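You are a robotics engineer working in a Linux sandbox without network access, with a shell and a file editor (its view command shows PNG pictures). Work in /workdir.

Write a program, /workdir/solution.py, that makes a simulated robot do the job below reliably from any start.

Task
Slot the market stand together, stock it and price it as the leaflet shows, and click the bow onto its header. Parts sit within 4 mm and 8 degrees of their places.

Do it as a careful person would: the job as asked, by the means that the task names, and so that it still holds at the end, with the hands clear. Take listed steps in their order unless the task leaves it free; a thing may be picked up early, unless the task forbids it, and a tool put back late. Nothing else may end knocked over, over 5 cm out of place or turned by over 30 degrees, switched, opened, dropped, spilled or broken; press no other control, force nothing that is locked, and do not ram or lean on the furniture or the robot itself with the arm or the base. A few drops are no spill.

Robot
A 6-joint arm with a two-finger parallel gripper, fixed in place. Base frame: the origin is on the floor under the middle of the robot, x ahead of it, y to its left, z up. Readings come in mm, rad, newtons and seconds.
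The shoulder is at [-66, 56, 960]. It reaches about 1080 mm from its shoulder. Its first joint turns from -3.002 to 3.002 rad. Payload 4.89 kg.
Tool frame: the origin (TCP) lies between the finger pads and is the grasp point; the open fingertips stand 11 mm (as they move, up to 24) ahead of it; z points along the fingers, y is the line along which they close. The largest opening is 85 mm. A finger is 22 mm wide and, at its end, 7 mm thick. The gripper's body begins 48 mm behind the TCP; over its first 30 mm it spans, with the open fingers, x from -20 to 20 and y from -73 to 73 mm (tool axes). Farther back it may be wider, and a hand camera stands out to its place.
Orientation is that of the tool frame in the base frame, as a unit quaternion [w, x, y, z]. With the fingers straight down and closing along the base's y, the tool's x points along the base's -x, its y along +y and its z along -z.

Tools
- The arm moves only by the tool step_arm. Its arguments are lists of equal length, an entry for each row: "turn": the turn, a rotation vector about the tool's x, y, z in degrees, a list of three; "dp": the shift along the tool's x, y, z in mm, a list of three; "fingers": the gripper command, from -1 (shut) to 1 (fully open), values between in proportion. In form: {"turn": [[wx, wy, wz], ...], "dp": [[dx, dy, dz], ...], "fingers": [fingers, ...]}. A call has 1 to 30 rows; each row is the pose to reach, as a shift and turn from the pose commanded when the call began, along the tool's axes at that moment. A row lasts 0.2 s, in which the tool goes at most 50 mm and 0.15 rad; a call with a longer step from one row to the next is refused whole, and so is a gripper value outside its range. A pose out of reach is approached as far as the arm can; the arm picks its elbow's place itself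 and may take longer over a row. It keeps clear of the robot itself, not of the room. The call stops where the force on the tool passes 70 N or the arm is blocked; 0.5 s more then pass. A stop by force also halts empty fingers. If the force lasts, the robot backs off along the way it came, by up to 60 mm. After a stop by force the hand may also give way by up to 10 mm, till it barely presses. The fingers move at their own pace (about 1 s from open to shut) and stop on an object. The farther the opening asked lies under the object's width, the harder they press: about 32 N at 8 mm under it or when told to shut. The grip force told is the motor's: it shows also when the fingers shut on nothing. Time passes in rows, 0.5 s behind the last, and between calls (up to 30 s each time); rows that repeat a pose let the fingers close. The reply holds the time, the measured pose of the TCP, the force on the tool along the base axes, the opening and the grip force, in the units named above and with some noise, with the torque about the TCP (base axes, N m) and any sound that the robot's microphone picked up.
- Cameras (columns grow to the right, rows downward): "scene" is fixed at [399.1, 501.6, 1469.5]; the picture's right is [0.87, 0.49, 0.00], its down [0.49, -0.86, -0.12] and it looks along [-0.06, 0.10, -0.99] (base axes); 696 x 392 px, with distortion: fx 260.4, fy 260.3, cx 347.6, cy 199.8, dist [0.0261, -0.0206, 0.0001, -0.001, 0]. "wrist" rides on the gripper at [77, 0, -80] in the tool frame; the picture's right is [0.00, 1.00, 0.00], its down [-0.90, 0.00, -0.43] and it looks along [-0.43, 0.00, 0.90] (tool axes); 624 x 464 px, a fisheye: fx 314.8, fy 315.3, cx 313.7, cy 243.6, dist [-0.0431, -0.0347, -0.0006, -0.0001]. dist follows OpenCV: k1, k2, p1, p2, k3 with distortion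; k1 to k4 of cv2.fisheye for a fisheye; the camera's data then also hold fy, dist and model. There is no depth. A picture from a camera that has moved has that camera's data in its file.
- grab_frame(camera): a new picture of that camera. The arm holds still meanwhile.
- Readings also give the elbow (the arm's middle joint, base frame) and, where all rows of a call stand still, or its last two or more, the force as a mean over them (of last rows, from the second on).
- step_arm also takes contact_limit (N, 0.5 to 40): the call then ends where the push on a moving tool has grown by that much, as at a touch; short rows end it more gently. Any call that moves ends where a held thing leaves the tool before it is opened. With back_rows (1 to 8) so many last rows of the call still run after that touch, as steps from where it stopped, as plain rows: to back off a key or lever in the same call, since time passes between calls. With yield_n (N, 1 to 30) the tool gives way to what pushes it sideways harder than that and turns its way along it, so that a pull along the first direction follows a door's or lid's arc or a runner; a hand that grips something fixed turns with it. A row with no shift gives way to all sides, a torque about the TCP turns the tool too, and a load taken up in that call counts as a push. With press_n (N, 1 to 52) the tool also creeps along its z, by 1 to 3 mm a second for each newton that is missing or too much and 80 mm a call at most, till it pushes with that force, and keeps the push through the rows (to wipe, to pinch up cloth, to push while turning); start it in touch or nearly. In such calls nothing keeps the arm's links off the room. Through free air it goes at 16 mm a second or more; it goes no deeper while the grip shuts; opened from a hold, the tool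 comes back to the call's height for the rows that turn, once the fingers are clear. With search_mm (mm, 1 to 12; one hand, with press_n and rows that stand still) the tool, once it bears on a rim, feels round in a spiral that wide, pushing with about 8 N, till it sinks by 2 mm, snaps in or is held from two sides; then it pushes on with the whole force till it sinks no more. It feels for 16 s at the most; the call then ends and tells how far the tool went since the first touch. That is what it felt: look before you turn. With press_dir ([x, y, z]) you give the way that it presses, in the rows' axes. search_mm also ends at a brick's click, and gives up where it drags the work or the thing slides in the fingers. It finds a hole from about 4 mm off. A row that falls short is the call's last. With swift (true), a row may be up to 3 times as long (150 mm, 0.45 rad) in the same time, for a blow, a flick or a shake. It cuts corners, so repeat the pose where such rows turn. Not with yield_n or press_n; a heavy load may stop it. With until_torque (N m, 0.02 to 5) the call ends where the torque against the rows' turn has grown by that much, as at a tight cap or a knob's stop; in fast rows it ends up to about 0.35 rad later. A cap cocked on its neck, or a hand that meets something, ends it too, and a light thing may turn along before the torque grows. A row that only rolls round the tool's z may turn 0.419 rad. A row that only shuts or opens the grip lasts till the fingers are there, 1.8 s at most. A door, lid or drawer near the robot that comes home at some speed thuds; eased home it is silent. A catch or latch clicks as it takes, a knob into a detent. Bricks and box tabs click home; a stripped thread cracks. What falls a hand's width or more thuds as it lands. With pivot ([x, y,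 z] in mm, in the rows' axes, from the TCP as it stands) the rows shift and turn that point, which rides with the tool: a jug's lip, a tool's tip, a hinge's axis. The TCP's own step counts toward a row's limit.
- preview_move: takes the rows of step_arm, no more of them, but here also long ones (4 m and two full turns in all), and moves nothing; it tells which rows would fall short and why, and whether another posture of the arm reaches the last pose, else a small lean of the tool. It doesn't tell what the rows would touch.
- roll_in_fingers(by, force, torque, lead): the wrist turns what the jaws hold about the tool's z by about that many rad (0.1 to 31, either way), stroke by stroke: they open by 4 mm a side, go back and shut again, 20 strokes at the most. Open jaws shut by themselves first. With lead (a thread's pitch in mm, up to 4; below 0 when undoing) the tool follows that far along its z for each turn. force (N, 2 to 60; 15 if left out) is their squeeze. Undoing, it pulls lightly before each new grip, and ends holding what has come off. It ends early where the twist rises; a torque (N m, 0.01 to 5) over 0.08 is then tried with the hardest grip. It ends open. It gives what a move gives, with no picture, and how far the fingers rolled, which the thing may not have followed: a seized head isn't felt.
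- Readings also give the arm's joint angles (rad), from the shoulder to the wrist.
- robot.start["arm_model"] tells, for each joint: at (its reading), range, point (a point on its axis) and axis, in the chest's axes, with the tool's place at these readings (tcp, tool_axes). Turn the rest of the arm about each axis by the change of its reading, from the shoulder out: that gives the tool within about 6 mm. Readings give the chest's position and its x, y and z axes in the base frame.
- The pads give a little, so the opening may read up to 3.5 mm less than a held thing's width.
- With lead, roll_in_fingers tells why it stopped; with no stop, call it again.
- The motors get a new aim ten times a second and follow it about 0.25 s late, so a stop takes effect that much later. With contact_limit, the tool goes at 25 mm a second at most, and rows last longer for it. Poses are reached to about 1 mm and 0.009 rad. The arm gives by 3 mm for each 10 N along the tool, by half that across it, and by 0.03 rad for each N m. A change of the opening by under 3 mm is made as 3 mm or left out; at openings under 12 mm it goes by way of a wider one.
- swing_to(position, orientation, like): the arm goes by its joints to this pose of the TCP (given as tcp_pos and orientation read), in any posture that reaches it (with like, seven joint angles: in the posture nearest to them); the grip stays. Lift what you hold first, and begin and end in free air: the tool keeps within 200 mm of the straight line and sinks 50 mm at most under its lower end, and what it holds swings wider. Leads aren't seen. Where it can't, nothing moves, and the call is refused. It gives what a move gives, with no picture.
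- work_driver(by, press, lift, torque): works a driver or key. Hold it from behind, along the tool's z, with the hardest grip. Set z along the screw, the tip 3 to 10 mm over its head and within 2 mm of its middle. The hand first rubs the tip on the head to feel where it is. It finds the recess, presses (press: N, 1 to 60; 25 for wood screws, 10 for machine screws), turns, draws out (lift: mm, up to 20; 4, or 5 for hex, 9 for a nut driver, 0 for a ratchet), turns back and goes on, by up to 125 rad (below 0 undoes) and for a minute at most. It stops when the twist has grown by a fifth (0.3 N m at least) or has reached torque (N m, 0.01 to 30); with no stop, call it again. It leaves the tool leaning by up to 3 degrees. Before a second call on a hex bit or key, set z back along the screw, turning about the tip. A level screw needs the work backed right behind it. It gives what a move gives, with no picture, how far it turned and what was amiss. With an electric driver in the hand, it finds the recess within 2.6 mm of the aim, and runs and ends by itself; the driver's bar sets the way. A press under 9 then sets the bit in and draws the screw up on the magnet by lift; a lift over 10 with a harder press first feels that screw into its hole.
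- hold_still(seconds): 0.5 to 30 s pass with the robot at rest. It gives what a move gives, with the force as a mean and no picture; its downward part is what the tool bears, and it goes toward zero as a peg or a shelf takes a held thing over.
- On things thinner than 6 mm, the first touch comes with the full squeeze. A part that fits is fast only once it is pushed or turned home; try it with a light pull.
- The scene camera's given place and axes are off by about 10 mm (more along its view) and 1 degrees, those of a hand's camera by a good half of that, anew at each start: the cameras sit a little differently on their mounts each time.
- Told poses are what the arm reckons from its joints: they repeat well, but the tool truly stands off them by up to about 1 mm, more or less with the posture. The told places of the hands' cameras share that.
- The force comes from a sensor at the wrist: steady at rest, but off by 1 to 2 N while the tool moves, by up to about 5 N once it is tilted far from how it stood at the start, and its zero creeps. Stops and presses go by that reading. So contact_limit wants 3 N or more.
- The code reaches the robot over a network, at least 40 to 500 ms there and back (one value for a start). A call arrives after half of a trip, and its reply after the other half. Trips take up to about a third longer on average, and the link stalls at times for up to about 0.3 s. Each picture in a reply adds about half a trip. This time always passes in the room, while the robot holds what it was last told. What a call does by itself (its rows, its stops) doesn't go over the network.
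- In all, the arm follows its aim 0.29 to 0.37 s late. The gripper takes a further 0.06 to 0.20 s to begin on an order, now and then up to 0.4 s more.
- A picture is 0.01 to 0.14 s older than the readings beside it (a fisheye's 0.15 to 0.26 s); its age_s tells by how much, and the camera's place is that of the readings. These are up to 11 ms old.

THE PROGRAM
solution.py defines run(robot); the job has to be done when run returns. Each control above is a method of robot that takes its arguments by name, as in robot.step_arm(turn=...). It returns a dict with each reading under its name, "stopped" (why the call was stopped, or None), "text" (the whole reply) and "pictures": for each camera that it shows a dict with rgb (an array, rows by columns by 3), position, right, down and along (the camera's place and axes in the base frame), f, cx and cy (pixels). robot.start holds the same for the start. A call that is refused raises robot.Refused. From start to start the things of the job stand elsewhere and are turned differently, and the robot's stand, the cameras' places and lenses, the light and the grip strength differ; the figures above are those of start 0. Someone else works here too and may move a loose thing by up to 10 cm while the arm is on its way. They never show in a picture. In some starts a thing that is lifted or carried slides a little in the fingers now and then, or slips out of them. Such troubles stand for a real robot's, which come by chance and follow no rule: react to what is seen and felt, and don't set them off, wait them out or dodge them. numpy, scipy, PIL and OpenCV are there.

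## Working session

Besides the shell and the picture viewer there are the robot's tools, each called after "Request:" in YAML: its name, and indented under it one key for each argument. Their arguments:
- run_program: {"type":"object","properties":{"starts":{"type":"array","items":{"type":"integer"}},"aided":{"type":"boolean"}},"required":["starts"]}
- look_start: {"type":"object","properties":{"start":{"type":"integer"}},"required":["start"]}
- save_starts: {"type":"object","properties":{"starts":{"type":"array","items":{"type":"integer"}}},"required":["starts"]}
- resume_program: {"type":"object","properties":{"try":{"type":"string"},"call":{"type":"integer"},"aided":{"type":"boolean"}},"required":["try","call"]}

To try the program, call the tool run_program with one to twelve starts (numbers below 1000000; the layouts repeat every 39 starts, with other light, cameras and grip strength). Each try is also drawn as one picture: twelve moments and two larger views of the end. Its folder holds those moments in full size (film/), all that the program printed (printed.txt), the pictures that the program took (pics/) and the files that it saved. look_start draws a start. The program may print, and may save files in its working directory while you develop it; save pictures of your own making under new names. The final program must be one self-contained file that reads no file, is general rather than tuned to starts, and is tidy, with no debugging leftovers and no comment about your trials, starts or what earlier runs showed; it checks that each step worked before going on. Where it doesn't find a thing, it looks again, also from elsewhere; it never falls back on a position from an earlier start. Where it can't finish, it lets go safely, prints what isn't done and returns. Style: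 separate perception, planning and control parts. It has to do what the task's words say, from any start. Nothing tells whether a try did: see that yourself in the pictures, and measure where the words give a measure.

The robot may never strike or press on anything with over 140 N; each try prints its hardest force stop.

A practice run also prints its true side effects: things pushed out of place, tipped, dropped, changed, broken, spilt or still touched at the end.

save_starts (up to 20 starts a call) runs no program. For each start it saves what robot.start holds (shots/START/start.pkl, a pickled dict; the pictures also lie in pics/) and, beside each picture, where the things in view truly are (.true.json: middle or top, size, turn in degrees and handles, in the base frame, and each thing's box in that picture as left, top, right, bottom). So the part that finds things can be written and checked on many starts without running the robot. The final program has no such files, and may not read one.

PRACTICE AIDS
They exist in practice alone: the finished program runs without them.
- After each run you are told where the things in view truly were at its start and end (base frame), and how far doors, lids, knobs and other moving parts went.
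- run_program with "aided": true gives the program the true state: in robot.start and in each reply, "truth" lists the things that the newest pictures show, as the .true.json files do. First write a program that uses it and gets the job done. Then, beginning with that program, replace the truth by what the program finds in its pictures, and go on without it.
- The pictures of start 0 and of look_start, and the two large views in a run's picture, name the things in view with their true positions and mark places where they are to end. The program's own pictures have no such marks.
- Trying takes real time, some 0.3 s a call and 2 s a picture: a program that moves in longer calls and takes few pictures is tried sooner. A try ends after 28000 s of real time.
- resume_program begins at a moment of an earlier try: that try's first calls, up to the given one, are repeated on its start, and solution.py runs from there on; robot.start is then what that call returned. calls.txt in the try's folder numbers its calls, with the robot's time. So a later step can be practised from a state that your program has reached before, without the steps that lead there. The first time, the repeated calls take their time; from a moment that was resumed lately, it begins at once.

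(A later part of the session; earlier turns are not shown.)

Request:
run_program:
  starts: [300052,300093,300133,300217,300258,300298,300316,300341]
  aided: true

```text
start 300052: the program ran to its end; ended at 589 s after 462 calls; force stops 0; side effects: none; picture: runs/066_start300052/film.png
truly, at the start (base frame, mm): plywood stand base middle [297.0, 707.0, 769.0], turned -45.0 degrees; stepped side middle [416.0, 569.0, 884.0], turned -45.0 degrees; stepped side middle [442.0, 543.0, 884.0], turned -45.0 degrees; pink header board middle [627.0, 599.0, 799.0], turned -45.0 degrees; teal name strip middle [607.0, 578.0, 781.0], turned -45.0 degrees; white stand shelf middle [16.0, 858.0, 783.0], turned -45.0 degrees; pink bath fizzer middle [491.0, 431.0, 790.0], turned -45.0 degrees; blue bath fizzer middle [526.0, 379.0, 790.0], turned 151.0 degrees; yellow bath fizzer middle [447.0, 475.0, 790.0], turned -45.0 degrees; yellow price card middle [444.0, 399.0, 792.0], turned -45.0 degrees; white stand shelf middle [76.0, 918.0, 783.0], turned -45.0 degrees; green votive candle middle [581.0, 434.0, 793.0], turned -45.0 degrees; orange votive candle middle [494.0, 522.0, 793.0], turned -45.0 degrees; purple votive candle middle [537.0, 478.0, 793.0], turned -45.0 degrees; green price card middle [485.0, 359.0, 792.0], turned -45.0 degrees; white stand shelf middle [152.0, 945.0, 783.0], turned -45.0 degrees
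truly, at the end (base frame, mm): plywood stand base middle [297.0, 707.0, 769.0], turned -45.0 degrees; stepped side middle [375.0, 627.0, 883.0], turned -45.0 degrees; stepped side middle [217.0, 786.0, 883.0], turned -45.0 degrees; pink header board middle [370.0, 780.0, 992.0], turned -45.0 degrees; teal name strip middle [223.0, 633.0, 794.0], turned -45.0 degrees; white stand shelf middle [252.0, 661.0, 815.0], turned -45.0 degrees; pink bath fizzer middle [491.0, 431.0, 790.0], turned -45.0 degrees; blue bath fizzer middle [526.0, 379.0, 790.0], turned 151.0 degrees; yellow bath fizzer middle [447.0, 475.0, 790.0], turned -45.0 degrees; yellow price card middle [444.0, 399.0, 792.0], turned -45.0 degrees; white stand shelf middle [295.0, 706.0, 850.0], turned -45.0 degrees; green votive candle middle [239.0, 760.0, 872.0], turned -44.0 degrees; orange votive candle middle [276.0, 723.0, 872.0], turned -45.0 degrees; purple votive candle middle [312.0, 687.0, 872.0], turned -44.0 degrees; green price card middle [485.0, 359.0, 792.0], turned -45.0 degrees; white stand shelf middle [152.0, 945.0, 783.0], turned -45.0 degrees
calls 462 pics 70 cpu 43 time 588.6

start 300093: the program ran to its end; ended at 1942 s after 1201 calls; force stops 0; side effects: none; picture: runs/066_start300093/film.png
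truly, at the start (base frame, mm): plywood stand base middle [475.0, 669.0, 769.0], turned -45.0 degrees; stepped side middle [592.0, 529.0, 884.0], turned -47.0 degrees; stepped side middle [616.0, 503.0, 884.0], turned -47.0 degrees; pink header board middle [804.0, 550.0, 799.0], turned -47.0 degrees; teal name strip middle [782.0, 531.0, 781.0], turned -47.0 degrees; white stand shelf middle [192.0, 823.0, 783.0], turned -45.0 degrees; pink bath fizzer middle [660.0, 389.0, 790.0], turned -47.0 degrees; blue bath fizzer middle [702.0, 343.0, 790.0], turned -47.0 degrees; yellow bath fizzer middle [605.0, 429.0, 790.0], turned -129.0 degrees; yellow price card middle [613.0, 358.0, 792.0], turned -47.0 degrees; white stand shelf middle [252.0, 883.0, 783.0], turned -45.0 degrees; green votive candle middle [751.0, 388.0, 793.0], turned -47.0 degrees; orange votive candle middle [667.0, 479.0, 793.0], turned -47.0 degrees; purple votive candle middle [709.0, 433.0, 793.0], turned -47.0 degrees; green price card middle [651.0, 316.0, 792.0], turned -47.0 degrees; white stand shelf middle [313.0, 943.0, 783.0], turned -45.0 degrees
truly, at the end (base frame, mm): plywood stand base middle [451.0, 644.0, 769.0], turned -45.0 degrees; stepped side middle [529.0, 564.0, 883.0], turned -45.0 degrees; stepped side middle [371.0, 723.0, 883.0], turned -45.0 degrees; pink header board middle [525.0, 716.0, 992.0], turned -45.0 degrees; teal name strip middle [377.0, 570.0, 794.0], turned -45.0 degrees; white stand shelf middle [406.0, 599.0, 815.0], turned -45.0 degrees; pink bath fizzer middle [661.0, 389.0, 790.0], turned -48.0 degrees; blue bath fizzer middle [703.0, 344.0, 790.0], turned -48.0 degrees; yellow bath fizzer middle [606.0, 430.0, 790.0], turned -129.0 degrees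; yellow price card middle [614.0, 359.0, 792.0], turned -48.0 degrees; white stand shelf middle [449.0, 643.0, 850.0], turned -45.0 degrees; green votive candle middle [395.0, 699.0, 872.0], turned -47.0 degrees; orange votive candle middle [432.0, 661.0, 872.0], turned -44.0 degrees; purple votive candle middle [468.0, 626.0, 872.0], turned -44.0 degrees; green price card middle [652.0, 317.0, 792.0], turned -48.0 degrees; white stand shelf middle [313.0, 943.0, 783.0], turned -45.0 degrees
calls 1201 pics 149 cpu 104 time 1942.2

start 300133: the program ran to its end; ended at 845 s after 606 calls; force stops 0; side effects: none; picture: runs/066_start300133/film.png
truly, at the start (base frame, mm): plywood stand base middle [332.0, 653.0, 769.0], turned -40.0 degrees; stepped side middle [463.0, 531.0, 884.0], turned -45.0 degrees; stepped side middle [488.0, 506.0, 884.0], turned -45.0 degrees; pink header board middle [674.0, 562.0, 799.0], turned -45.0 degrees; teal name strip middle [654.0, 541.0, 781.0], turned -45.0 degrees; white stand shelf middle [39.0, 793.0, 783.0], turned 127.0 degrees; pink bath fizzer middle [538.0, 394.0, 790.0], turned -45.0 degrees; blue bath fizzer middle [582.0, 350.0, 790.0], turned -45.0 degrees; yellow bath fizzer middle [494.0, 438.0, 790.0], turned -45.0 degrees; yellow price card middle [491.0, 362.0, 792.0], turned -45.0 degrees; white stand shelf middle [148.0, 861.0, 783.0], turned -43.0 degrees; green votive candle middle [628.0, 397.0, 793.0], turned -45.0 degrees; orange votive candle middle [540.0, 484.0, 793.0], turned -45.0 degrees; purple votive candle middle [584.0, 441.0, 793.0], turned -45.0 degrees; green price card middle [532.0, 321.0, 792.0], turned -45.0 degrees; white stand shelf middle [172.0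, 943.0, 783.0], turned -45.0 degrees
truly, at the end (base frame, mm): plywood stand base middle [332.0, 653.0, 769.0], turned -40.0 degrees; stepped side middle [417.0, 580.0, 883.0], turned -40.0 degrees; stepped side middle [246.0, 725.0, 883.0], turned -40.0 degrees; pink header board middle [399.0, 732.0, 992.0], turned -40.0 degrees; teal name strip middle [264.0, 573.0, 794.0], turned -40.0 degrees; white stand shelf middle [290.0, 604.0, 815.0], turned -40.0 degrees; pink bath fizzer middle [538.0, 394.0, 790.0], turned -45.0 degrees; blue bath fizzer middle [582.0, 351.0, 790.0], turned -45.0 degrees; yellow bath fizzer middle [494.0, 438.0, 790.0], turned -45.0 degrees; yellow price card middle [492.0, 362.0, 792.0], turned -45.0 degrees; white stand shelf middle [330.0, 651.0, 850.0], turned -40.0 degrees; green votive candle middle [271.0, 701.0, 872.0], turned -41.0 degrees; orange votive candle middle [311.0, 667.0, 872.0], turned -40.0 degrees; purple votive candle middle [349.0, 634.0, 872.0], turned -41.0 degrees; green price card middle [532.0, 322.0, 792.0], turned -45.0 degrees; white stand shelf middle [174.0, 947.0, 783.0], turned -44.0 degrees
calls 606 pics 92 cpu 65 time 844.7

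start 300217: the program ran to its end; ended at 573 s after 407 calls; force stops 0; side effects: none; picture: runs/066_start300217/film.png
truly, at the start (base frame, mm): plywood stand base middle [403.0, 601.0, 769.0], turned -45.0 degrees; stepped side middle [518.0, 452.0, 884.0], turned -45.0 degrees; stepped side middle [543.0, 426.0, 884.0], turned -45.0 degrees; pink header board middle [729.0, 480.0, 799.0], turned -45.0 degrees; teal name strip middle [708.0, 460.0, 781.0], turned -45.0 degrees; white stand shelf middle [129.0, 709.0, 783.0], turned 145.0 degrees; pink bath fizzer middle [591.0, 314.0, 790.0], turned -45.0 degrees; blue bath fizzer middle [635.0, 270.0, 790.0], turned -45.0 degrees; yellow bath fizzer middle [548.0, 358.0, 790.0], turned -45.0 degrees; yellow price card middle [544.0, 282.0, 792.0], turned -45.0 degrees; white stand shelf middle [182.0, 812.0, 783.0], turned -45.0 degrees; green votive candle middle [682.0, 316.0, 793.0], turned -45.0 degrees; orange votive candle middle [595.0, 404.0, 793.0], turned -45.0 degrees; purple votive candle middle [638.0, 360.0, 793.0], turned -45.0 degrees; green price card middle [584.0, 241.0, 792.0], turned -45.0 degrees; white stand shelf middle [243.0, 872.0, 783.0], turned -45.0 degrees
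truly, at the end (base frame, mm): plywood stand base middle [403.0, 601.0, 769.0], turned -45.0 degrees; stepped side middle [323.0, 679.0, 883.0], turned -45.0 degrees; stepped side middle [482.0, 522.0, 883.0], turned -45.0 degrees; pink header board middle [476.0, 674.0, 992.0], turned -45.0 degrees; teal name strip middle [329.0, 526.0, 794.0], turned -45.0 degrees; white stand shelf middle [401.0, 599.0, 850.0], turned -45.0 degrees; pink bath fizzer middle [591.0, 314.0, 790.0], turned -45.0 degrees; blue bath fizzer middle [634.0, 269.0, 790.0], turned -45.0 degrees; yellow bath fizzer middle [547.0, 358.0, 790.0], turned -45.0 degrees; yellow price card middle [544.0, 282.0, 792.0], turned -45.0 degrees; white stand shelf middle [358.0, 556.0, 815.0], turned -45.0 degrees; green votive candle middle [345.0, 654.0, 872.0], turned -45.0 degrees; orange votive candle middle [383.0, 617.0, 872.0], turned -46.0 degrees; purple votive candle middle [419.0, 580.0, 872.0], turned -45.0 degrees; green price card middle [584.0, 241.0, 792.0], turned -45.0 degrees; white stand shelf middle [243.0, 872.0, 783.0], turned -45.0 degrees
calls 407 pics 57 cpu 38 time 572.8

start 300258: the program ran to its end; ended at 894 s after 682 calls; force stops 0; side effects: none; picture: runs/066_start300258/film.png
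truly, at the start (base frame, mm): plywood stand base middle [332.0, 601.0, 769.0], turned -45.0 degrees; stepped side middle [461.0, 468.0, 884.0], turned -49.0 degrees; stepped side middle [485.0, 441.0, 884.0], turned -49.0 degrees; pink header board middle [673.0, 484.0, 799.0], turned -49.0 degrees; teal name strip middle [652.0, 465.0, 781.0], turned -49.0 degrees; white stand shelf middle [52.0, 752.0, 783.0], turned -45.0 degrees; pink bath fizzer middle [526.0, 326.0, 790.0], turned -49.0 degrees; blue bath fizzer middle [567.0, 279.0, 790.0], turned -49.0 degrees; yellow bath fizzer middle [471.0, 358.0, 790.0], turned 54.0 degrees; yellow price card middle [478.0, 297.0, 792.0], turned -49.0 degrees; white stand shelf middle [112.0, 812.0, 783.0], turned -45.0 degrees; green votive candle middle [617.0, 323.0, 793.0], turned -49.0 degrees; orange votive candle middle [535.0, 416.0, 793.0], turned -49.0 degrees; purple votive candle middle [576.0, 369.0, 793.0], turned -49.0 degrees; green price card middle [515.0, 254.0, 792.0], turned -49.0 degrees; white stand shelf middle [172.0, 872.0, 783.0], turned -45.0 degrees
truly, at the end (base frame, mm): plywood stand base middle [332.0, 601.0, 769.0], turned -45.0 degrees; stepped side middle [411.0, 521.0, 883.0], turned -45.0 degrees; stepped side middle [252.0, 680.0, 883.0], turned -45.0 degrees; pink header board middle [405.0, 675.0, 992.0], turned -45.0 degrees; teal name strip middle [258.0, 527.0, 794.0], turned -45.0 degrees; white stand shelf middle [287.0, 556.0, 815.0], turned -45.0 degrees; pink bath fizzer middle [526.0, 326.0, 790.0], turned -49.0 degrees; blue bath fizzer middle [567.0, 279.0, 790.0], turned -49.0 degrees; yellow bath fizzer middle [471.0, 358.0, 790.0], turned 54.0 degrees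; yellow price card middle [478.0, 297.0, 792.0], turned -49.0 degrees; white stand shelf middle [330.0, 599.0, 850.0], turned -45.0 degrees; green votive candle middle [274.0, 655.0, 872.0], turned -46.0 degrees; orange votive candle middle [311.0, 616.0, 872.0], turned -45.0 degrees; purple votive candle middle [349.0, 580.0, 872.0], turned -45.0 degrees; green price card middle [516.0, 254.0, 792.0], turned -49.0 degrees; white stand shelf middle [172.0, 872.0, 783.0], turned -45.0 degrees
calls 682 pics 110 cpu 68 time 893.6

start 300298: the program ran to its end; ended at 874 s after 561 calls; force stops 0; side effects: none; picture: runs/066_start300298/film.png
truly, at the start (base frame, mm): plywood stand base middle [283.0, 693.0, 769.0], turned -50.0 degrees; stepped side middle [419.0, 567.0, 884.0], turned -48.0 degrees; stepped side middle [443.0, 540.0, 884.0], turned -48.0 degrees; pink header board middle [631.0, 587.0, 799.0], turned -48.0 degrees; teal name strip middle [610.0, 567.0, 781.0], turned -48.0 degrees; white stand shelf middle [10.0, 851.0, 783.0], turned -43.0 degrees; pink bath fizzer middle [487.0, 426.0, 790.0], turned -48.0 degrees; blue bath fizzer middle [529.0, 380.0, 790.0], turned -48.0 degrees; yellow bath fizzer middle [445.0, 471.0, 790.0], turned -48.0 degrees; yellow price card middle [439.0, 396.0, 792.0], turned -48.0 degrees; white stand shelf middle [68.0, 913.0, 783.0], turned -43.0 degrees; green votive candle middle [592.0, 404.0, 793.0], turned -141.0 degrees; orange votive candle middle [494.0, 516.0, 793.0], turned -48.0 degrees; purple votive candle middle [536.0, 470.0, 793.0], turned -48.0 degrees; green price card middle [477.0, 353.0, 792.0], turned -48.0 degrees; white stand shelf middle [125.0, 976.0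, 783.0], turned -43.0 degrees
truly, at the end (base frame, mm): plywood stand base middle [283.0, 693.0, 769.0], turned -49.0 degrees; stepped side middle [355.0, 607.0, 883.0], turned -49.0 degrees; stepped side middle [209.0, 777.0, 883.0], turned -49.0 degrees; pink header board middle [361.0, 760.0, 992.0], turned -49.0 degrees; teal name strip middle [203.0, 624.0, 794.0], turned -49.0 degrees; white stand shelf middle [234.0, 651.0, 815.0], turned -50.0 degrees; pink bath fizzer middle [487.0, 425.0, 790.0], turned -48.0 degrees; blue bath fizzer middle [528.0, 380.0, 790.0], turned -48.0 degrees; yellow bath fizzer middle [445.0, 471.0, 790.0], turned -48.0 degrees; yellow price card middle [439.0, 395.0, 792.0], turned -48.0 degrees; white stand shelf middle [280.0, 691.0, 850.0], turned -49.0 degrees; green votive candle middle [228.0, 750.0, 872.0], turned -142.0 degrees; orange votive candle middle [263.0, 711.0, 872.0], turned -50.0 degrees; purple votive candle middle [297.0, 671.0, 872.0], turned -48.0 degrees; green price card middle [477.0, 353.0, 792.0], turned -48.0 degrees; white stand shelf middle [125.0, 976.0, 783.0], turned -43.0 degrees
calls 561 pics 90 cpu 58 time 873.9

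start 300316: the program ran to its end; ended at 933 s after 685 calls; force stops 0; side effects: none; picture: runs/066_start300316/film.png
truly, at the start (base frame, mm): plywood stand base middle [398.0, 661.0, 769.0], turned -45.0 degrees; stepped side middle [522.0, 534.0, 884.0], turned -45.0 degrees; stepped side middle [548.0, 508.0, 884.0], turned -45.0 degrees; pink header board middle [733.0, 564.0, 799.0], turned -45.0 degrees; teal name strip middle [713.0, 543.0, 781.0], turned -45.0 degrees; white stand shelf middle [133.0, 808.0, 783.0], turned -44.0 degrees; pink bath fizzer middle [597.0, 396.0, 790.0], turned -45.0 degrees; blue bath fizzer middle [641.0, 352.0, 790.0], turned -45.0 degrees; yellow bath fizzer middle [553.0, 440.0, 790.0], turned -45.0 degrees; yellow price card middle [550.0, 364.0, 792.0], turned -45.0 degrees; white stand shelf middle [192.0, 869.0, 783.0], turned -44.0 degrees; green votive candle middle [687.0, 399.0, 793.0], turned -45.0 degrees; orange votive candle middle [600.0, 486.0, 793.0], turned -45.0 degrees; purple votive candle middle [643.0, 443.0, 793.0], turned -45.0 degrees; green price card middle [591.0, 323.0, 792.0], turned -45.0 degrees; white stand shelf middle [251.0, 930.0, 783.0], turned -44.0 degrees
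truly, at the end (base frame, mm): plywood stand base middle [398.0, 661.0, 769.0], turned -45.0 degrees; stepped side middle [477.0, 582.0, 883.0], turned -45.0 degrees; stepped side middle [319.0, 740.0, 883.0], turned -45.0 degrees; pink header board middle [472.0, 735.0, 992.0], turned -45.0 degrees; teal name strip middle [324.0, 587.0, 794.0], turned -45.0 degrees; white stand shelf middle [354.0, 616.0, 815.0], turned -45.0 degrees; pink bath fizzer middle [597.0, 396.0, 790.0], turned -45.0 degrees; blue bath fizzer middle [641.0, 352.0, 790.0], turned -45.0 degrees; yellow bath fizzer middle [553.0, 440.0, 790.0], turned -45.0 degrees; yellow price card middle [551.0, 364.0, 792.0], turned -45.0 degrees; white stand shelf middle [396.0, 660.0, 850.0], turned -45.0 degrees; green votive candle middle [340.0, 714.0, 872.0], turned -96.0 degrees; orange votive candle middle [377.0, 679.0, 872.0], turned -63.0 degrees; purple votive candle middle [415.0, 640.0, 872.0], turned -44.0 degrees; green price card middle [591.0, 324.0, 792.0], turned -45.0 degrees; white stand shelf middle [251.0, 930.0, 783.0], turned -44.0 degrees
calls 685 pics 112 cpu 87 time 932.5

start 300341: the program ran to its end; ended at 1395 s after 900 calls; force stops 0; side effects: leaflet was pushed out of place; leaflet was pushed out of place; cello sleeve was pushed out of place; backing was pushed out of place; picture: runs/066_start300341/film.png
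truly, at the start (base frame, mm): plywood stand base middle [315.0, 663.0, 769.0], turned -39.0 degrees; stepped side middle [455.0, 516.0, 884.0], turned -39.0 degrees; stepped side middle [483.0, 493.0, 884.0], turned -39.0 degrees; pink header board middle [662.0, 567.0, 799.0], turned -39.0 degrees; teal name strip middle [643.0, 544.0, 781.0], turned -39.0 degrees; white stand shelf middle [52.0, 822.0, 783.0], turned -45.0 degrees; pink bath fizzer middle [543.0, 387.0, 790.0], turned -39.0 degrees; blue bath fizzer middle [590.0, 347.0, 790.0], turned -39.0 degrees; yellow bath fizzer middle [495.0, 426.0, 790.0], turned -39.0 degrees; yellow price card middle [500.0, 350.0, 792.0], turned -39.0 degrees; white stand shelf middle [112.0, 882.0, 783.0], turned -45.0 degrees; green votive candle middle [632.0, 398.0, 793.0], turned -39.0 degrees; orange votive candle middle [536.0, 477.0, 793.0], turned -39.0 degrees; purple votive candle middle [584.0, 438.0, 793.0], turned -39.0 degrees; green price card middle [544.0, 314.0, 792.0], turned -39.0 degrees; white stand shelf middle [172.0, 943.0, 783.0], turned -45.0 degrees
truly, at the end (base frame, mm): plywood stand base middle [315.0, 663.0, 769.0], turned -39.0 degrees; stepped side middle [227.0, 733.0, 883.0], turned -39.0 degrees; stepped side middle [402.0, 592.0, 883.0], turned -39.0 degrees; pink header board middle [687.0, 688.0, 763.0], turned -50.0 degrees; teal name strip middle [249.0, 582.0, 794.0], turned -39.0 degrees; white stand shelf middle [275.0, 614.0, 815.0], turned -39.0 degrees; pink bath fizzer middle [526.0, 394.0, 790.0], turned -50.0 degrees; blue bath fizzer middle [565.0, 348.0, 790.0], turned -50.0 degrees; yellow bath fizzer middle [486.0, 441.0, 790.0], turned -50.0 degrees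; yellow price card middle [481.0, 367.0, 792.0], turned -49.0 degrees; white stand shelf middle [313.0, 661.0, 850.0], turned -39.0 degrees; green votive candle middle [252.0, 709.0, 872.0], turned -40.0 degrees; orange votive candle middle [293.0, 676.0, 872.0], turned -37.0 degrees; purple votive candle middle [333.0, 645.0, 872.0], turned -39.0 degrees; green price card middle [518.0, 323.0, 792.0], turned -49.0 degrees; white stand shelf middle [172.0, 943.0, 783.0], turned -45.0 degrees
Not done: header, as there is no way to take it.
calls 900 pics 173 cpu 133 time 1395.3
```

```bash
cd /workdir; for d in runs/066*; do echo == $d; grep -E "INDUCED|^DROP|^SET|^MOVE (name|header|green)|search (name|header)" $d/log.txt | grep -vE "INDUCED|slipped out" | sed -E 's/ +/ /g; s/\.[0-9]//g' | uniq | cut -c1-90 | head -28; done
```

```text
== runs/066_start300052
MOVE name strip cost 7 [-9. 0. 18.] 6 1426796971494298 [ 0. -0. -64.]
MOVE green candle cost 0 [ 0. 0. 24.] 0 54 [ 0. -0. -13.]
DROP green candle [312. 7 79] [0 0 0]
SET it has slid in the fingers
MOVE green candle cost 0 [ 0. 0. 24.] 0 54 [ 0. -0. -23.]
MOVE header cost 1 [-2. 0. 36.] 0 20 [ 3. 9. -71.]
== runs/066_start300093
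MOVE name strip cost 8 [ 1. 0. 18.] 6 12 [ -1. -5. -79.]
MOVE green candle cost 0 [ 0. 0. 24.] 0 54 [ 0. -0. -25.]
DROP green candle [359. 23 80] [ 0 0 -2]
SET it has slid in the fingers
MOVE green candle cost 0 [ 0. 0. 24.] 0 54 [ 0. -0. 55.]
MOVE header cost 4 [-2. 0. 36.] 6 3052846326765346 [ 2. 15. 98.]
DROP header [151 118 260] [ 2 0 -1]
SET withdrawal 1168535125912626 163091457428487
SET withdrawal 5276043978772805 2057748612677585
SET withdrawal 394690722953692 2263728393329754
 search header 05 08 [-130 81. 9] [-85 -5 -4]
 search header 07 08 [-130 80 17] [-90 -5 -4]
MOVE header cost 20 [-2. 1. 31.] 0 76 [ -2. -10. -76.]
SET it does not sit right
 search header 02 05 [-361 -38 140] [ -2 125 -126]
 search header 06 03 [-361 -38 140] [ -2 125 -126]
MOVE header cost 15 [-4. 0. 37.] 21 643762574361725 [ 4. 25. 98.]
SET it does not go into its place
 search header 07 05 [-353 -30 140] [ -3 124 -126]
 search header 00 07 [-353 -30 140] [ -3 124 -126]
MOVE header cost 16 [-4. 0. 44.] 21 643762574361725 [ 4. 25. 98.]
SET it does not go into its place
 search header 08 02 [-348 -27 140] [ -3. 124 -126]
 search header 08 07 [-348 -27 140] [ -3 125. -126]
MOVE header cost 17 [-44. 0. 44.] 21 643762574361725 [ 6. 29. 101.]
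SET it does not go into its place
 search header 02 04 [-347 -36 140] [ -7 122 -124]
 search header 06 04 [-347 -36 140] [ -7 122 -124]
== runs/066_start300133
MOVE name strip cost 8 [ 1. 0. 18.] 6 12 [ -1. -5. -74.]
MOVE green candle cost 0 [ 0. 0. 24.] 0 54 [ 0. -0. -21.]
MOVE header cost 0 [ 0. 0. 36.] 0 20 [ 0. -0. -78.]
DROP header [284 156 41] [ 0 0 -4]
 search header 06 07 [-13 138 7] [ 0 -0 -0]
 search header 00 07 [-13 138 7] [ 0 -0 -0]
MOVE header cost 0 [ 0. 0. 36.] 0 20 [ 0. -0. -78.]
SET there is nothing under it
 search header 03 07 [-12 138 8. ] [ 0 0. -0. ]
 search header 06 05 [-12 138 8. ] [-0. 0. -0]
MOVE header cost 0 [ 2. 0. 36.] 0 20 [ -2. -10. -78.]
SET there is nothing under it
 search header 03 07 [-12 138 8. ] [ 0 -0. 0]
 search header 09 05 [-13 138 8. ] [0. 0. 0]
MOVE header cost 0 [-2. 0. 36.] 0 20 [ 2. 10. -78.]
== runs/066_start300217
MOVE name strip cost 8 [ 1. 0. 18.] 6 12 [ -1. -5. -77.]
MOVE green candle cost 0 [ 0. 0. 24.] 0 54 [ 0. -0. 57.]
MOVE header cost 0 [ 0. 0. 36.] 0 20 [ 0. -0. 100.]
== runs/066_start300258
MOVE name strip cost 8 [-9. 0. 18.] 6 12 [ 0. -0. -70.]
DROP name strip [273 -1 102] [ 4 0 -5]
 search name strip 09 07 [-23 -11 49] [12 -0 -1]
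 search name strip 06 00 [-25 -12 52] [10 -0 -1]
MOVE name strip cost 0 [ 0. 0. 14.] 0 20 [ 0. -0. -71.]
SET it does not sit right
MOVE name strip cost 0 [ 0. 0. 14.] 0 20 [ 0. -0. -71.]
MOVE green candle cost 0 [ 0. 0. 24.] 0 54 [ 0. -0. -18.]
DROP green candle [363 4 80. ] [ 0 0 -3]
SET it has slid in the fingers
MOVE green candle cost 0 [ 0. 0. 24.] 0 54 [ 0. -0. 62.]
MOVE header cost 0 [ 0. 0. 36.] 0 20 [ 0. -0. -76.]
DROP header [288 152 45] [-0 1 -3]
 search header 05 06 [ -1 137 8. ] [ 0 -0. -0]
 search header 08 06 [ -1 137 8. ] [-0 0. -0]
MOVE header cost 0 [ 2. 0. 36.] 0 20 [ -2. -10. -76.]
SET there is nothing under it
 search header 00 06 [ -2 137 8. ] [ 0 -0. -0. ]
 search header 04 06 [ -2 137 8. ] [ 0. 0. -0.]
MOVE header cost 0 [-2. 0. 36.] 0 20 [ 2. 10. -76.]
== runs/066_start300298
MOVE name strip cost 8 [-9. 0. 18.] 6 12 [ 0. -0. -58.]
DROP name strip [286 34. 102. ] [ 4 0 -0]
 search name strip 02 03 [-16 -4 52] [ 9 -3 -2]
 search name strip 08 06 [-13 -10 57] [ 0 -0 -2]
MOVE name strip cost 0 [ 0. 0. 14.] 0 20 [ 0. -0. -58.]
MOVE green candle cost 0 [ 0. 0. 24.] 0 54 [ 0. -0. 22.]
DROP green candle [257 -2 79] [-0 0 1]
SET it has slid in the fingers
MOVE green candle cost 0 [ 0. 0. 24.] 0 54 [ 0. -0. 12.]
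MOVE header cost 0 [ 0. 0. 36.] 0 20 [ 0. -0. -66.]
DROP header [229 172 43. ] [0 0 1. ]
 search header 07 09 [-72 127 8] [32 0 -0. ]
 search header 03 03 [-72 127 8] [32 -0. 0. ]
MOVE header cost 2 [-20. 0. 36.] 0 20 [ 0. -0. -65.]
== runs/066_start300316
MOVE name strip cost 8 [-9. 0. 19.] 6 1426796971494298 [ 0. -0. -73.]
DROP name strip [301 24 102] [ 5 -0 -1]
 search name strip 06 09 [ 5 15 15] [ 1 3 -1]
 search name strip 04 08 [ 5 16 15] [ 3 2 -1]
MOVE name strip cost 7 [-18. 0. 14.] -3 12 [ 0. -0. -72.]
DROP middle shelf [-292 -0 63. ] [-0 -0 0]
DROP middle shelf [-292 -0 57. ] [-0 -0 0]
SET it has slid in the fingers
MOVE green candle cost 0 [ 0. 0. 24.] 0 54 [ 0. -0. -20.]
DROP green candle [224. -25 80] [ 0 0 -0]
SET it has slid in the fingers
MOVE green candle cost 0 [ 0. 0. 24.] 0 54 [ 0. -0. 20.]
SET it has shifted in the fingers
MOVE header cost 1 [-2. 0. 36.] 0 15 [ 3. 15. -78.]
DROP header [226 151 57] [ 0 0 -0]
 search header 06 00 [-46 127 12] [37 0 -0]
 search header 02 04 [-46 127 12] [38. -0 -0]
MOVE header cost 6 [-63. 0. 37.] 0 20 [ 5. 19. 106.]
== runs/066_start300341
MOVE name strip cost 7 [-9. 0. 18.] 6 1426796971494298 [ 0. -0. -73.]
DROP name strip [330 80 102] [ 5 -0 -1]
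 search name strip 07 00 [ 0 105 14] [ 0. -3 -1]
 search name strip 01 01 [ 0 105 15] [ 0 -3 -2. ]
MOVE name strip cost 3 [ 0. 0. 16.] 0 20 [ 0. -0. 106.]
MOVE green candle cost 0 [ 0. 0. 24.] 0 54 [ 0. -0. -21.]
DROP green candle [411 -6 62] [ 0 0 -0]
MOVE green candle cost 0 [ 0. 0. 24.] 0 54 [ 0. -0. 59.]
DROP green candle [149 -3 118] [ 0 -0 0]
SET it has slid in the fingers
MOVE green candle cost 0 [ 0. 0. 24.] 0 54 [ 0. -0. -31.]
MOVE header cost 0 [ 0. 0. 36.] 0 20 [ 0. -0. -78.]
DROP header [252 156 44] [ 1. 0 -0]
 search header 05 07 [-67 156 2] [-90 -0 -0]
 search header 02 01 [-67 156 3] [ 0 -127 -126]
MOVE header cost 39 [-40. 1. 31.] 0 76 [ -0. 0. -76.]
SET the fingers did not get it
SET astray blue lotion 0413539395167102
 search header 00 07 [-68 173 2] [-90 0 0]
 search header 09 05 [-68 173 3] [-90 0. -0]
MOVE header cost 19 [20. 1. 31.] 0 76 [ -0. 0. -71.]
SET the fingers did not get it
SET astray pink fizzer 06640294002841848
SET astray blue fizzer 07137236464900826
SET astray yellow fizzer 052767167087451126
SET astray blue lotion 066316929427458
SET astray pink lotion 0
SET astray green lotion 0
```

View /workdir/runs/066_start300341/film.png

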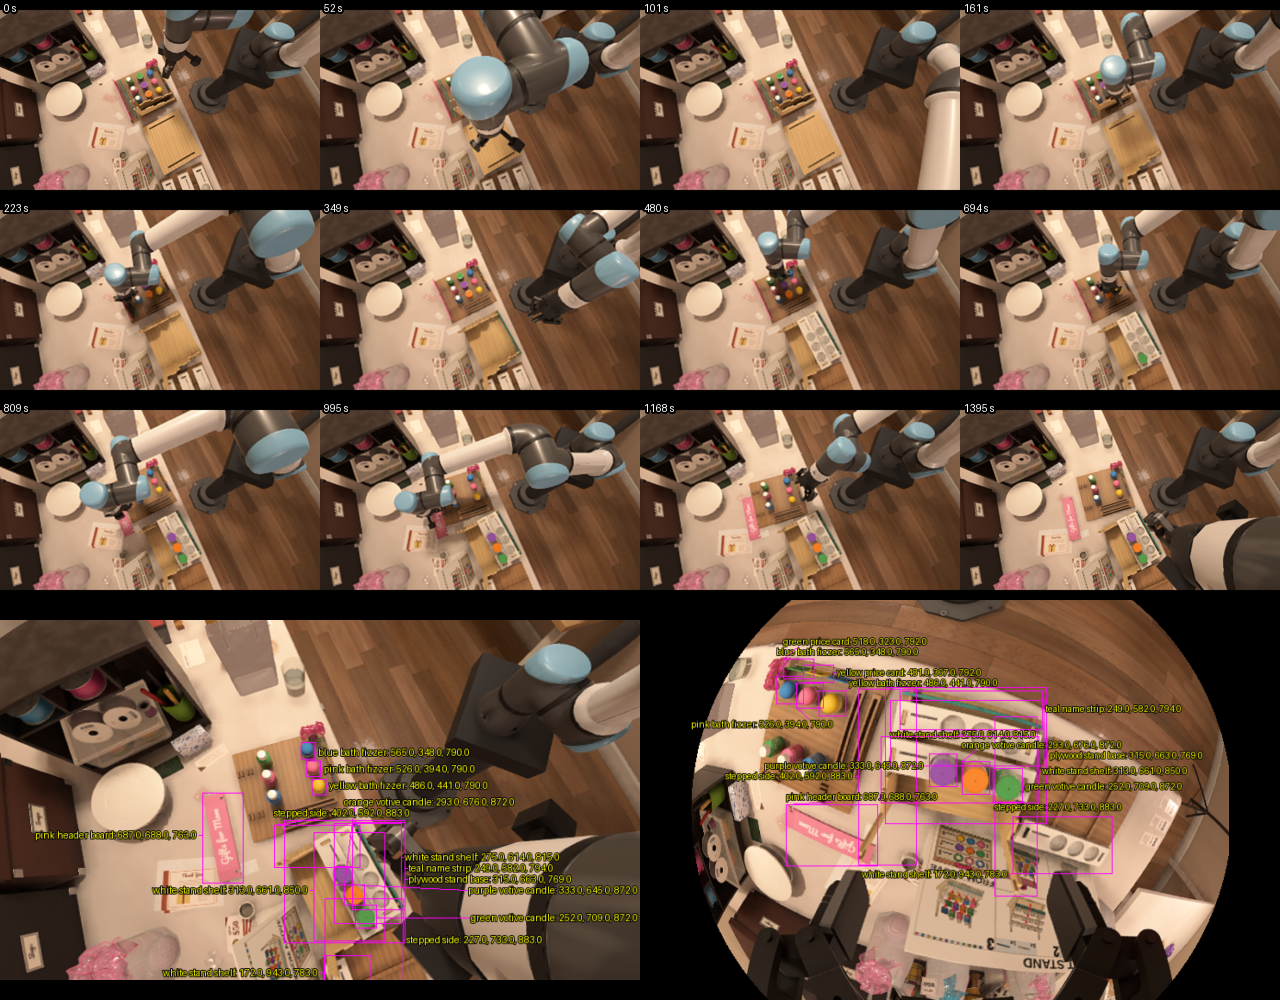

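```bash
cd /workdir && echo 341; sed -n '/FILL header/,$p' runs/066_start300341/log.txt | grep -E "header|^SET|^!!" | grep -vE "astray|confirm header 0\.[01]" | sed -E 's/ +/ /g' | cut -c1-130 | head -50; echo 133;  sed -n '/DROP header/,$p' runs/066_start300133/log.txt | grep -E "MOVE|in hand|seat|firm [-0-9]|wiggle|^SET|gripped|misfit" | sed -E 's/ +/ /g' | cut -c1-110 | head -30; echo 093; sed -n '/DROP header/,$p' runs/066_start300093/log.txt | grep -E "MOVE|in hand|seat [017]|firm [-0-9]|^SET it|misfit" | sed -E 's/ +/ /g' | cut -c1-100 | head -24
```

```text
341
FILL header after call 520
pulls header [(0.6, 0, 0)]
MOVE header cost 0.6 [ 0. 0. 36.] 0 20.0 [ 0. -0. -78.]
 confirm header 0.74 0.95 [-0. -0.8 0. ] [0.7 0. 0.1]
 confirm header 0.65 0.96 [ 0. -0. 0.] [ 0. -0. -0.1]
 confirm header 0.69 0.95 [-0. 0. -0.] [-0. 0. 0.]
 gripped header 6.1 [-0.2 -0.3 0.1] [ 0.2 0.1 -0.1]
INDUCED header
DROP header [252.3 156.8 44.4] [ 1. 0.5 -0.7]
SET it slipped out of the fingers
 search header 0.65 0.77 [-67.9 156.6 2.5] [-90.1 -0.3 -0.1]
 search header 0.62 0.81 [-67.3 156.5 3.1] [ 0.1 -127.3 -126.6]
MOVE header cost 39.4 [-40. 1. 31.] 0.0 76.0 [ -0. 0. -76.]
 confirm header 0.77 0.75 [ 0.1 0.3 -0.2] [-0.1 0.2 -0.2]
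 confirm header 0.78 0.75 [-0. -0. 0.2] [-0.1 0. 0.1]
 confirm header 0.76 0.75 [ 0. 0. -0.1] [ 0. -0. -0.]
 gripped header 0.0 [ -0.6 0.3 -11.5] [-0. -0.1 0. ]
SET the fingers did not get it
 search header 0.60 0.77 [-68.5 173.9 2.8] [-90.5 0.1 0.2]
 search header 0.59 0.75 [-68.7 173.8 3.3] [-90.4 0. -0.1]
MOVE header cost 19.6 [20. 1. 31.] 0.0 76.0 [ -0. 0. -71.]
 confirm header 0.81 0.82 [ 0.9 0.5 -0.1] [ 0.2 0.1 -0.1]
 confirm header 0.86 0.83 [-0. 0.1 0.1] [0. 0. 0.2]
 confirm header 0.82 0.83 [ 0.4 0. -0.1] [ 0. -0. -0.1]
 gripped header 0.0 [ 0.3 0.2 -11.4] [-0.2 0.1 -0.2]
SET the fingers did not get it
 search header 0.61 0.82 [-68.9 200.6 2.9] [ -0.1 -127.7 -126.7]
 search header 0.61 0.79 [-69.1 200.3 3.2] [ -0. 127.6 126.8]
SET there is no way to take it
 search header 0.64 0.78 [-69.2 151.9 2.6] [-90.4 0.1 0. ]
 search header 0.70 0.76 [-69.4 151.8 3. ] [-90.4 0. -0.2]
SET there is no way to take it
SET not done header there is no way to take it
133
SET it slipped out of the fingers
MOVE header cost 0.5 [ 0. 0. 36.] 0 20.0 [ 0. -0. -78.]
 gripped header 5.9 [ 0.1 0.3 -0.1] [-0.1 -0.1 0.2]
 in hand 0.78 [0. 0.3 1.8] [ 0.1 -0.3 0.1] 0.78 0.88
 in hand 0.77 [0. 0. 1.7] [ 0. -0.3 0. ] 0.77 0.86
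 seat 0 left -3.6 [-0.1 0.4 0.6]
SET there is nothing under it
MOVE header cost 0.6 [ 2. 0. 36.] 0 20.0 [ -2. -10. -78.]
 gripped header 5.9 [-0.1 -0.2 -0.3] [-0.1 -0.1 -0. ]
 in hand 0.89 [-0.4 0.4 4.4] [ 0.1 -0.9 0.2] 0.76 0.89
 in hand 0.87 [-0.1 0.1 0.9] [ 0. -0.1 -0.1] 0.87 0.93
 seat 0 left -3.6 [-0.2 1. 0. ]
SET there is nothing under it
MOVE header cost 0.6 [-2. 0. 36.] 0 20.0 [ 2. 10. -78.]
 gripped header 5.9 [0.4 0. 0.2] [0. 0.1 0.2]
 in hand 0.82 [0.2 0.4 2. ] [ 0.1 -0.3 0.1] 0.82 0.88
 in hand 0.83 [0.1 0.3 1.1] [ 0.1 -0.2 -0. ] 0.83 0.85
 seat 0 left -3.1 [ 0.1 -0.4 1.6]
 firm -3.2 [-0.2 -0.8 6.4]
 misfit header 0.82 0.85 [-0.1 0.1 -0.2] [ 0.1 -0.3 -0.1]
093
SET it slipped out of the fingers
MOVE header cost 20.5 [-2. 1. 31.] 0.0 76.0 [ -2. -10. -76.]
 in hand 0.80 [0.1 0.6 0. ] [-0.2 0.2 0.1] 0.80 0.81
 in hand 0.72 [ 0.5 -0.8 -0.3] [ 0.2 0. -0.2] 0.72 0.72
SET it does not sit right
MOVE header cost 15.1 [-4. 0. 37.] 21.0 64.43762574361725 [ 4. 25. 98.]
 in hand 0.67 [-4.7 -0.4 -1.1] [-0. -1.3 -0.2] 0.53 0.67
 in hand 0.58 [0.1 0.5 0.3] [-0.1 -0. 0.6] 0.58 0.63
 seat 0 left 17.9 [-3.3 0.5 1.7]
 in hand 0.60 [-0.3 -0. 0.4] [-0. -0.1 0.1] 0.60 0.63
 seat 1 left 18.0 [-3.6 -0.3 0. ]
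 in hand 0.48 [-0.1 0. 0.2] [ 0.1 -0. -0.1] 0.48 0.58
 in hand 0.50 [-1.8 0.1 1. ] [-0. -0.5 0. ] 0.50 0.54
 seat 7 left 15.6 [-2.6 1.4 -0.3]
SET it does not go into its place
MOVE header cost 16.5 [-4. 0. 44.] 21.0 64.43762574361725 [ 4. 25. 98.]
 in hand 0.66 [-5.3 -0.1 3.3] [-0. -1.3 0. ] 0.47 0.66
 in hand 0.45 [-0. 0.4 -0. ] [-0.1 0. 0.3] 0.45 0.49
 seat 0 left 16.6 [-3.1 -0.1 0. ]
 in hand 0.53 [ 0.1 0.3 -0.1] [0. 0. 0.] 0.53 0.52
 seat 1 left 15.7 [-2.4 0.8 -0.1]
 in hand 0.50 [-0.1 -0.3 0.3] [ 0. -0.1 -0.1] 0.50 0.55
 in hand 0.60 [-0.9 -0.2 0.6] [ 0. -0.3 -0.1] 0.60 0.57
 seat 7 left 27.4 [-2.7 0.9 0.5]
```

```bash
cd /workdir && grep -n -B4 -A12 "DROP middle shelf" runs/066_start300316/log.txt | grep -v "   pic" | sed -E 's/ +/ /g' | cut -c1-150 | head -30; k=$(grep -B1 -m1 "DROP middle" runs/066_start300316/log.txt | head -1 | awk '{print $3}'); awk -v k=$k '$1>=k-2 && $1<=k+6' runs/066_start300316/steps.txt | sed -E 's/ +/ /g' | cut -c1-210; grep -B3 -A3 "DROP header" runs/066_start300341/log.txt | cut -c1-100; awk '$1>=530 && $1<=540' runs/066_start300341/steps.txt | sed -E 's/ +/ /g' | cut -c1-140; ls runs/066_start300341/s*.pkl | tail -2
```

```text
162- confirm middle shelf 0.66 None [-0. -0. -0.] [ 0. 0. -0.]
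163- gripped middle shelf 56.0 [ 0.2 -0.2 0.6] [-0.3 -0. -0.2]
165- in hand 0.75 [ 0.4 -0. -0.5] [0. 0.1 0.1] 0.75 0.75
166:DROP middle shelf [-292.7 -0.8 63. ] [-0.1 -0.2 0.8]
167-!! call 279 396.2 [191.3, 870.2, 842.3] 36.4 stopped in row 1: the held thing left the tool; the commanded pose is now the measured one
168:DROP middle shelf [-292.7 -0.8 57. ] [-0.1 -0.2 0.8]
169-SET it has slid in the fingers
173- follow tray 0.00 0.00 [-0. 0. 0.] [0. 0. 0.]
174- search middle shelf 0.77 0.00 [-599.4 -27.5 17. ] [ 0. -0.2 1.6]
179- search middle shelf 0.78 0.00 [-599.4 -27.6 17.1] [-0.3 -0.1 1.7]
180-MOVE middle shelf cost 0.3 [-2. 0. 1.] 0 70.0 [ 2. 10. -76.]
1 1.3 rows 3 [ -0.2 0. -78.7] [0. 0. 0.] 1.0 -> [510.5, 252.3, 1150.2] [0.2, 0.4, -0.6] [-0.07, 0.04, -0.02] 85.3 0.1 [0.25, 0.01, 0.0, 1.54, 1.56, 1.57, 0.25] [64.1, 8.1, 1385.0]
2 3.8 rows 8 [107.5 303.3 -51.2] [ 0.2 0.5 -54.1] 1.0 -> [402.5, 556.0, 1201.1] [0.1, -0.5, -0.3] [0.06, 0.0, 0.0] 85.3 0.0 [0.81, 0.39, 0.0, 0.95, 1.33, 1.58, -0.13] [165.0, 121.0, 1354.0]
3 4.6 rows 1 [ 0. -0. 0.] [0. 0. 0.] 1.0 -> [402.8, 555.7, 1201.2] [-0.2, -0.5, -0.4] [0.05, -0.03, 0.0] 85.3 0.1 [0.81, 0.39, 0.0, 0.95, 1.33, 1.57, -0.13] [165.0, 121.0, 1354.0]
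5 7.0 rows 8 [ 33.6 -212.2 0.7] [-0.2 0. 18. ] 1.0 -> [555.4, 403.5, 1200.7] [0.1, 0.3, -0.4] [-0.05, 0.03, 0.0] 85.3 0.1 [0.47, 0.35, 0.0, 1.0, 1.34, 1.57, -0.16] [186.0, 72.1, 1360.0]
6 8.0 rows 1 [0. 0. 0.] [0. 0. 0.] 1.0 -> [555.3, 403.6, 1200.7] [-0.2, 0.5, -0.3] [-0.07, -0.02, 0.0] 85.3 0.1 [0.47, 0.35, 0.0, 1.01, 1.34, 1.57, -0.16] [185.0, 72.1, 1359.9]
   pic 87 call 534 t 803.8
  in hand 0.66 [0.  0.9 1.1] [ 0.3 -0.2  0.3] 0.66 0.73
INDUCED header
DROP header [252.3 156.8  44.4] [ 1.   0.5 -0.7]
SET it slipped out of the fingers
   pic 88 call 543 t 820.1
   pic 89 call 547 t 825.5
530 800.2 rows 1 [-0. 0.4 0. ] [ 0.1 -0. 0.1] -1.0 -> [660.2, 565.3, 828.3] [-1.9, -0.8, 0.9] [-0.23, -0.12, 0.0] 6.1 41.1 [0.59, 0.94, 0.0,
531 801.3 rows 1 [-0. 0. 0.] [0. 0. 0.] -1.0 -> [660.2, 565.3, 828.3] [-1.8, -1.0, 0.8] [-0.22, -0.12, 0.0] 6.1 41.5 [0.59, 0.94, 0.0, 1.0, 
532 802.8 rows 3 [ 0. -0. -16.] [0. 0. 0.] -1.0 -> [660.5, 565.1, 844.2] [-0.3, 0.0, -0.5] [-0.01, -0.02, -0.02] 6.1 41.1 [0.59, 0.92, 0.0, 
533 803.8 rows 1 [0. 0. 0.] [0. 0. 0.] -1.0 -> [660.4, 565.1, 844.1] [-0.1, 0.1, -0.3] [-0.03, -0.01, -0.02] 6.1 40.7 [0.59, 0.92, 0.0, 0.99
535 805.5 rows 2 [ -0. -0.4 -19.6] [ 0. -0. -0.] -1.0 -> [660.3, 565.2, 864.3] [-0.7, -0.2, -0.4] [0.01, -0.09, 0.0] 6.1 41.1 [0.59, 0.9, 0.
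536 807.2 rows 4 [-33.2 -6. -0.1] [-0.1 -0. -0.1] -1.0 -> [638.5, 591.3, 864.6] [-0.4, -0.3, 0.1] [0.04, -0.05, -0.02] 6.1 41.7 [0.63, 0.92,
537 809.4 rows 7 [-44.2 -8.1 -1.6] [-0.2 -0. -0.1] -0.27 -> [609.2, 625.4, 865.8] [-0.8, 0.2, 0.1] [-0.05, -0.11, 0.0] 31.0 0.1 the held thi
538 811.7 rows 4 [0. 0. 0.] [0. 0. 0.] -1.0 -> [609.2, 625.4, 865.8] [-0.9, 0.0, 0.4] [-0.03, -0.13, 0.0] 0.0 34.8 [0.69, 0.93, 0.0, 0.92, 1
539 815.7 rows 15 [ -1.4 7.7 -132.4] [-0.7 1.2 94.8] -1.0 -> [602.9, 618.5, 997.9] [-0.8, 0.0, -0.1] [-0.01, -0.11, -0.01] 0.0 34.3 [0.69, 0
540 818.0 rows 1 [ 0. -0. 0.] [0. 0. 0.] 1.0 -> [602.8, 618.5, 997.9] [-1.0, -0.2, -0.1] [0.02, -0.14, -0.01] 85.3 0.1 [0.69, 0.86, 0.0, 0.7
runs/066_start300341/s0520.pkl
runs/066_start300341/s0900.pkl
```

```bash
cd /workdir && awk '$1>=275 && $1<=283' runs/066_start300316/steps.txt | sed -E 's/ +/ /g; s/\[[-0-9., ]*\] \[[-0-9., ]*\]$//' | cut -c1-200
```

```text
275 393.4 rows 3 [ -0. 0. -16.] [0. 0. 0.] -1.0 -> [191.7, 870.6, 812.1] [-0.3, -0.2, -1.6] [0.03, -0.03, -0.01] 56.0 27.6 
276 394.3 rows 1 [0. 0. 0.] [0. 0. 0.] -1.0 -> [191.6, 870.6, 812.4] [0.3, -0.1, -1.5] [0.01, 0.07, -0.01] 56.0 27.7 
278 395.8 rows 3 [ 0. 0. -29.9] [-0. 0. -0.] -1.0 -> [191.3, 870.2, 842.6] [-0.2, -0.4, -0.6] [0.06, -0.02, -0.01] 49.6 0.9 
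279 396.2 rows 4 [0. 0. 0.] [0. 0. 0.] -1.0 -> [191.3, 870.2, 842.3] [0.0, -0.1, -0.4] [0.02, 0.01, -0.01] 36.4 1.7 stopped in row 1: the held thing left the tool; th 
280 397.1 rows 1 [0. 0. 0.] [-0. 0. 0.] -1.0 -> [191.3, 870.2, 842.3] [0.2, -0.3, -0.5] [0.05, 0.02, -0.01] 0.0 20.7 
281 398.6 rows 4 [0. 0. 0.] [0. 0. 0.] -1.0 -> [191.3, 870.2, 842.3] [-0.1, -0.1, -0.4] [0.02, 0.0, -0.01] 0.0 20.1 
282 399.9 rows 1 [0. 0. 0.] [0. 0. 0.] -0.67 -> [191.3, 870.2, 842.3] [0.0, -0.2, -0.6] [0.05, 0.01, -0.01] 14.0 0.1 
283 401.2 rows 3 [ 0. 0. -20.] [0. 0. 0.] -0.67 -> [191.4, 870.0, 862.3] [0.1, -0.1, -0.4] [0.02, 0.04, -0.01] 14.0 0.1 
```

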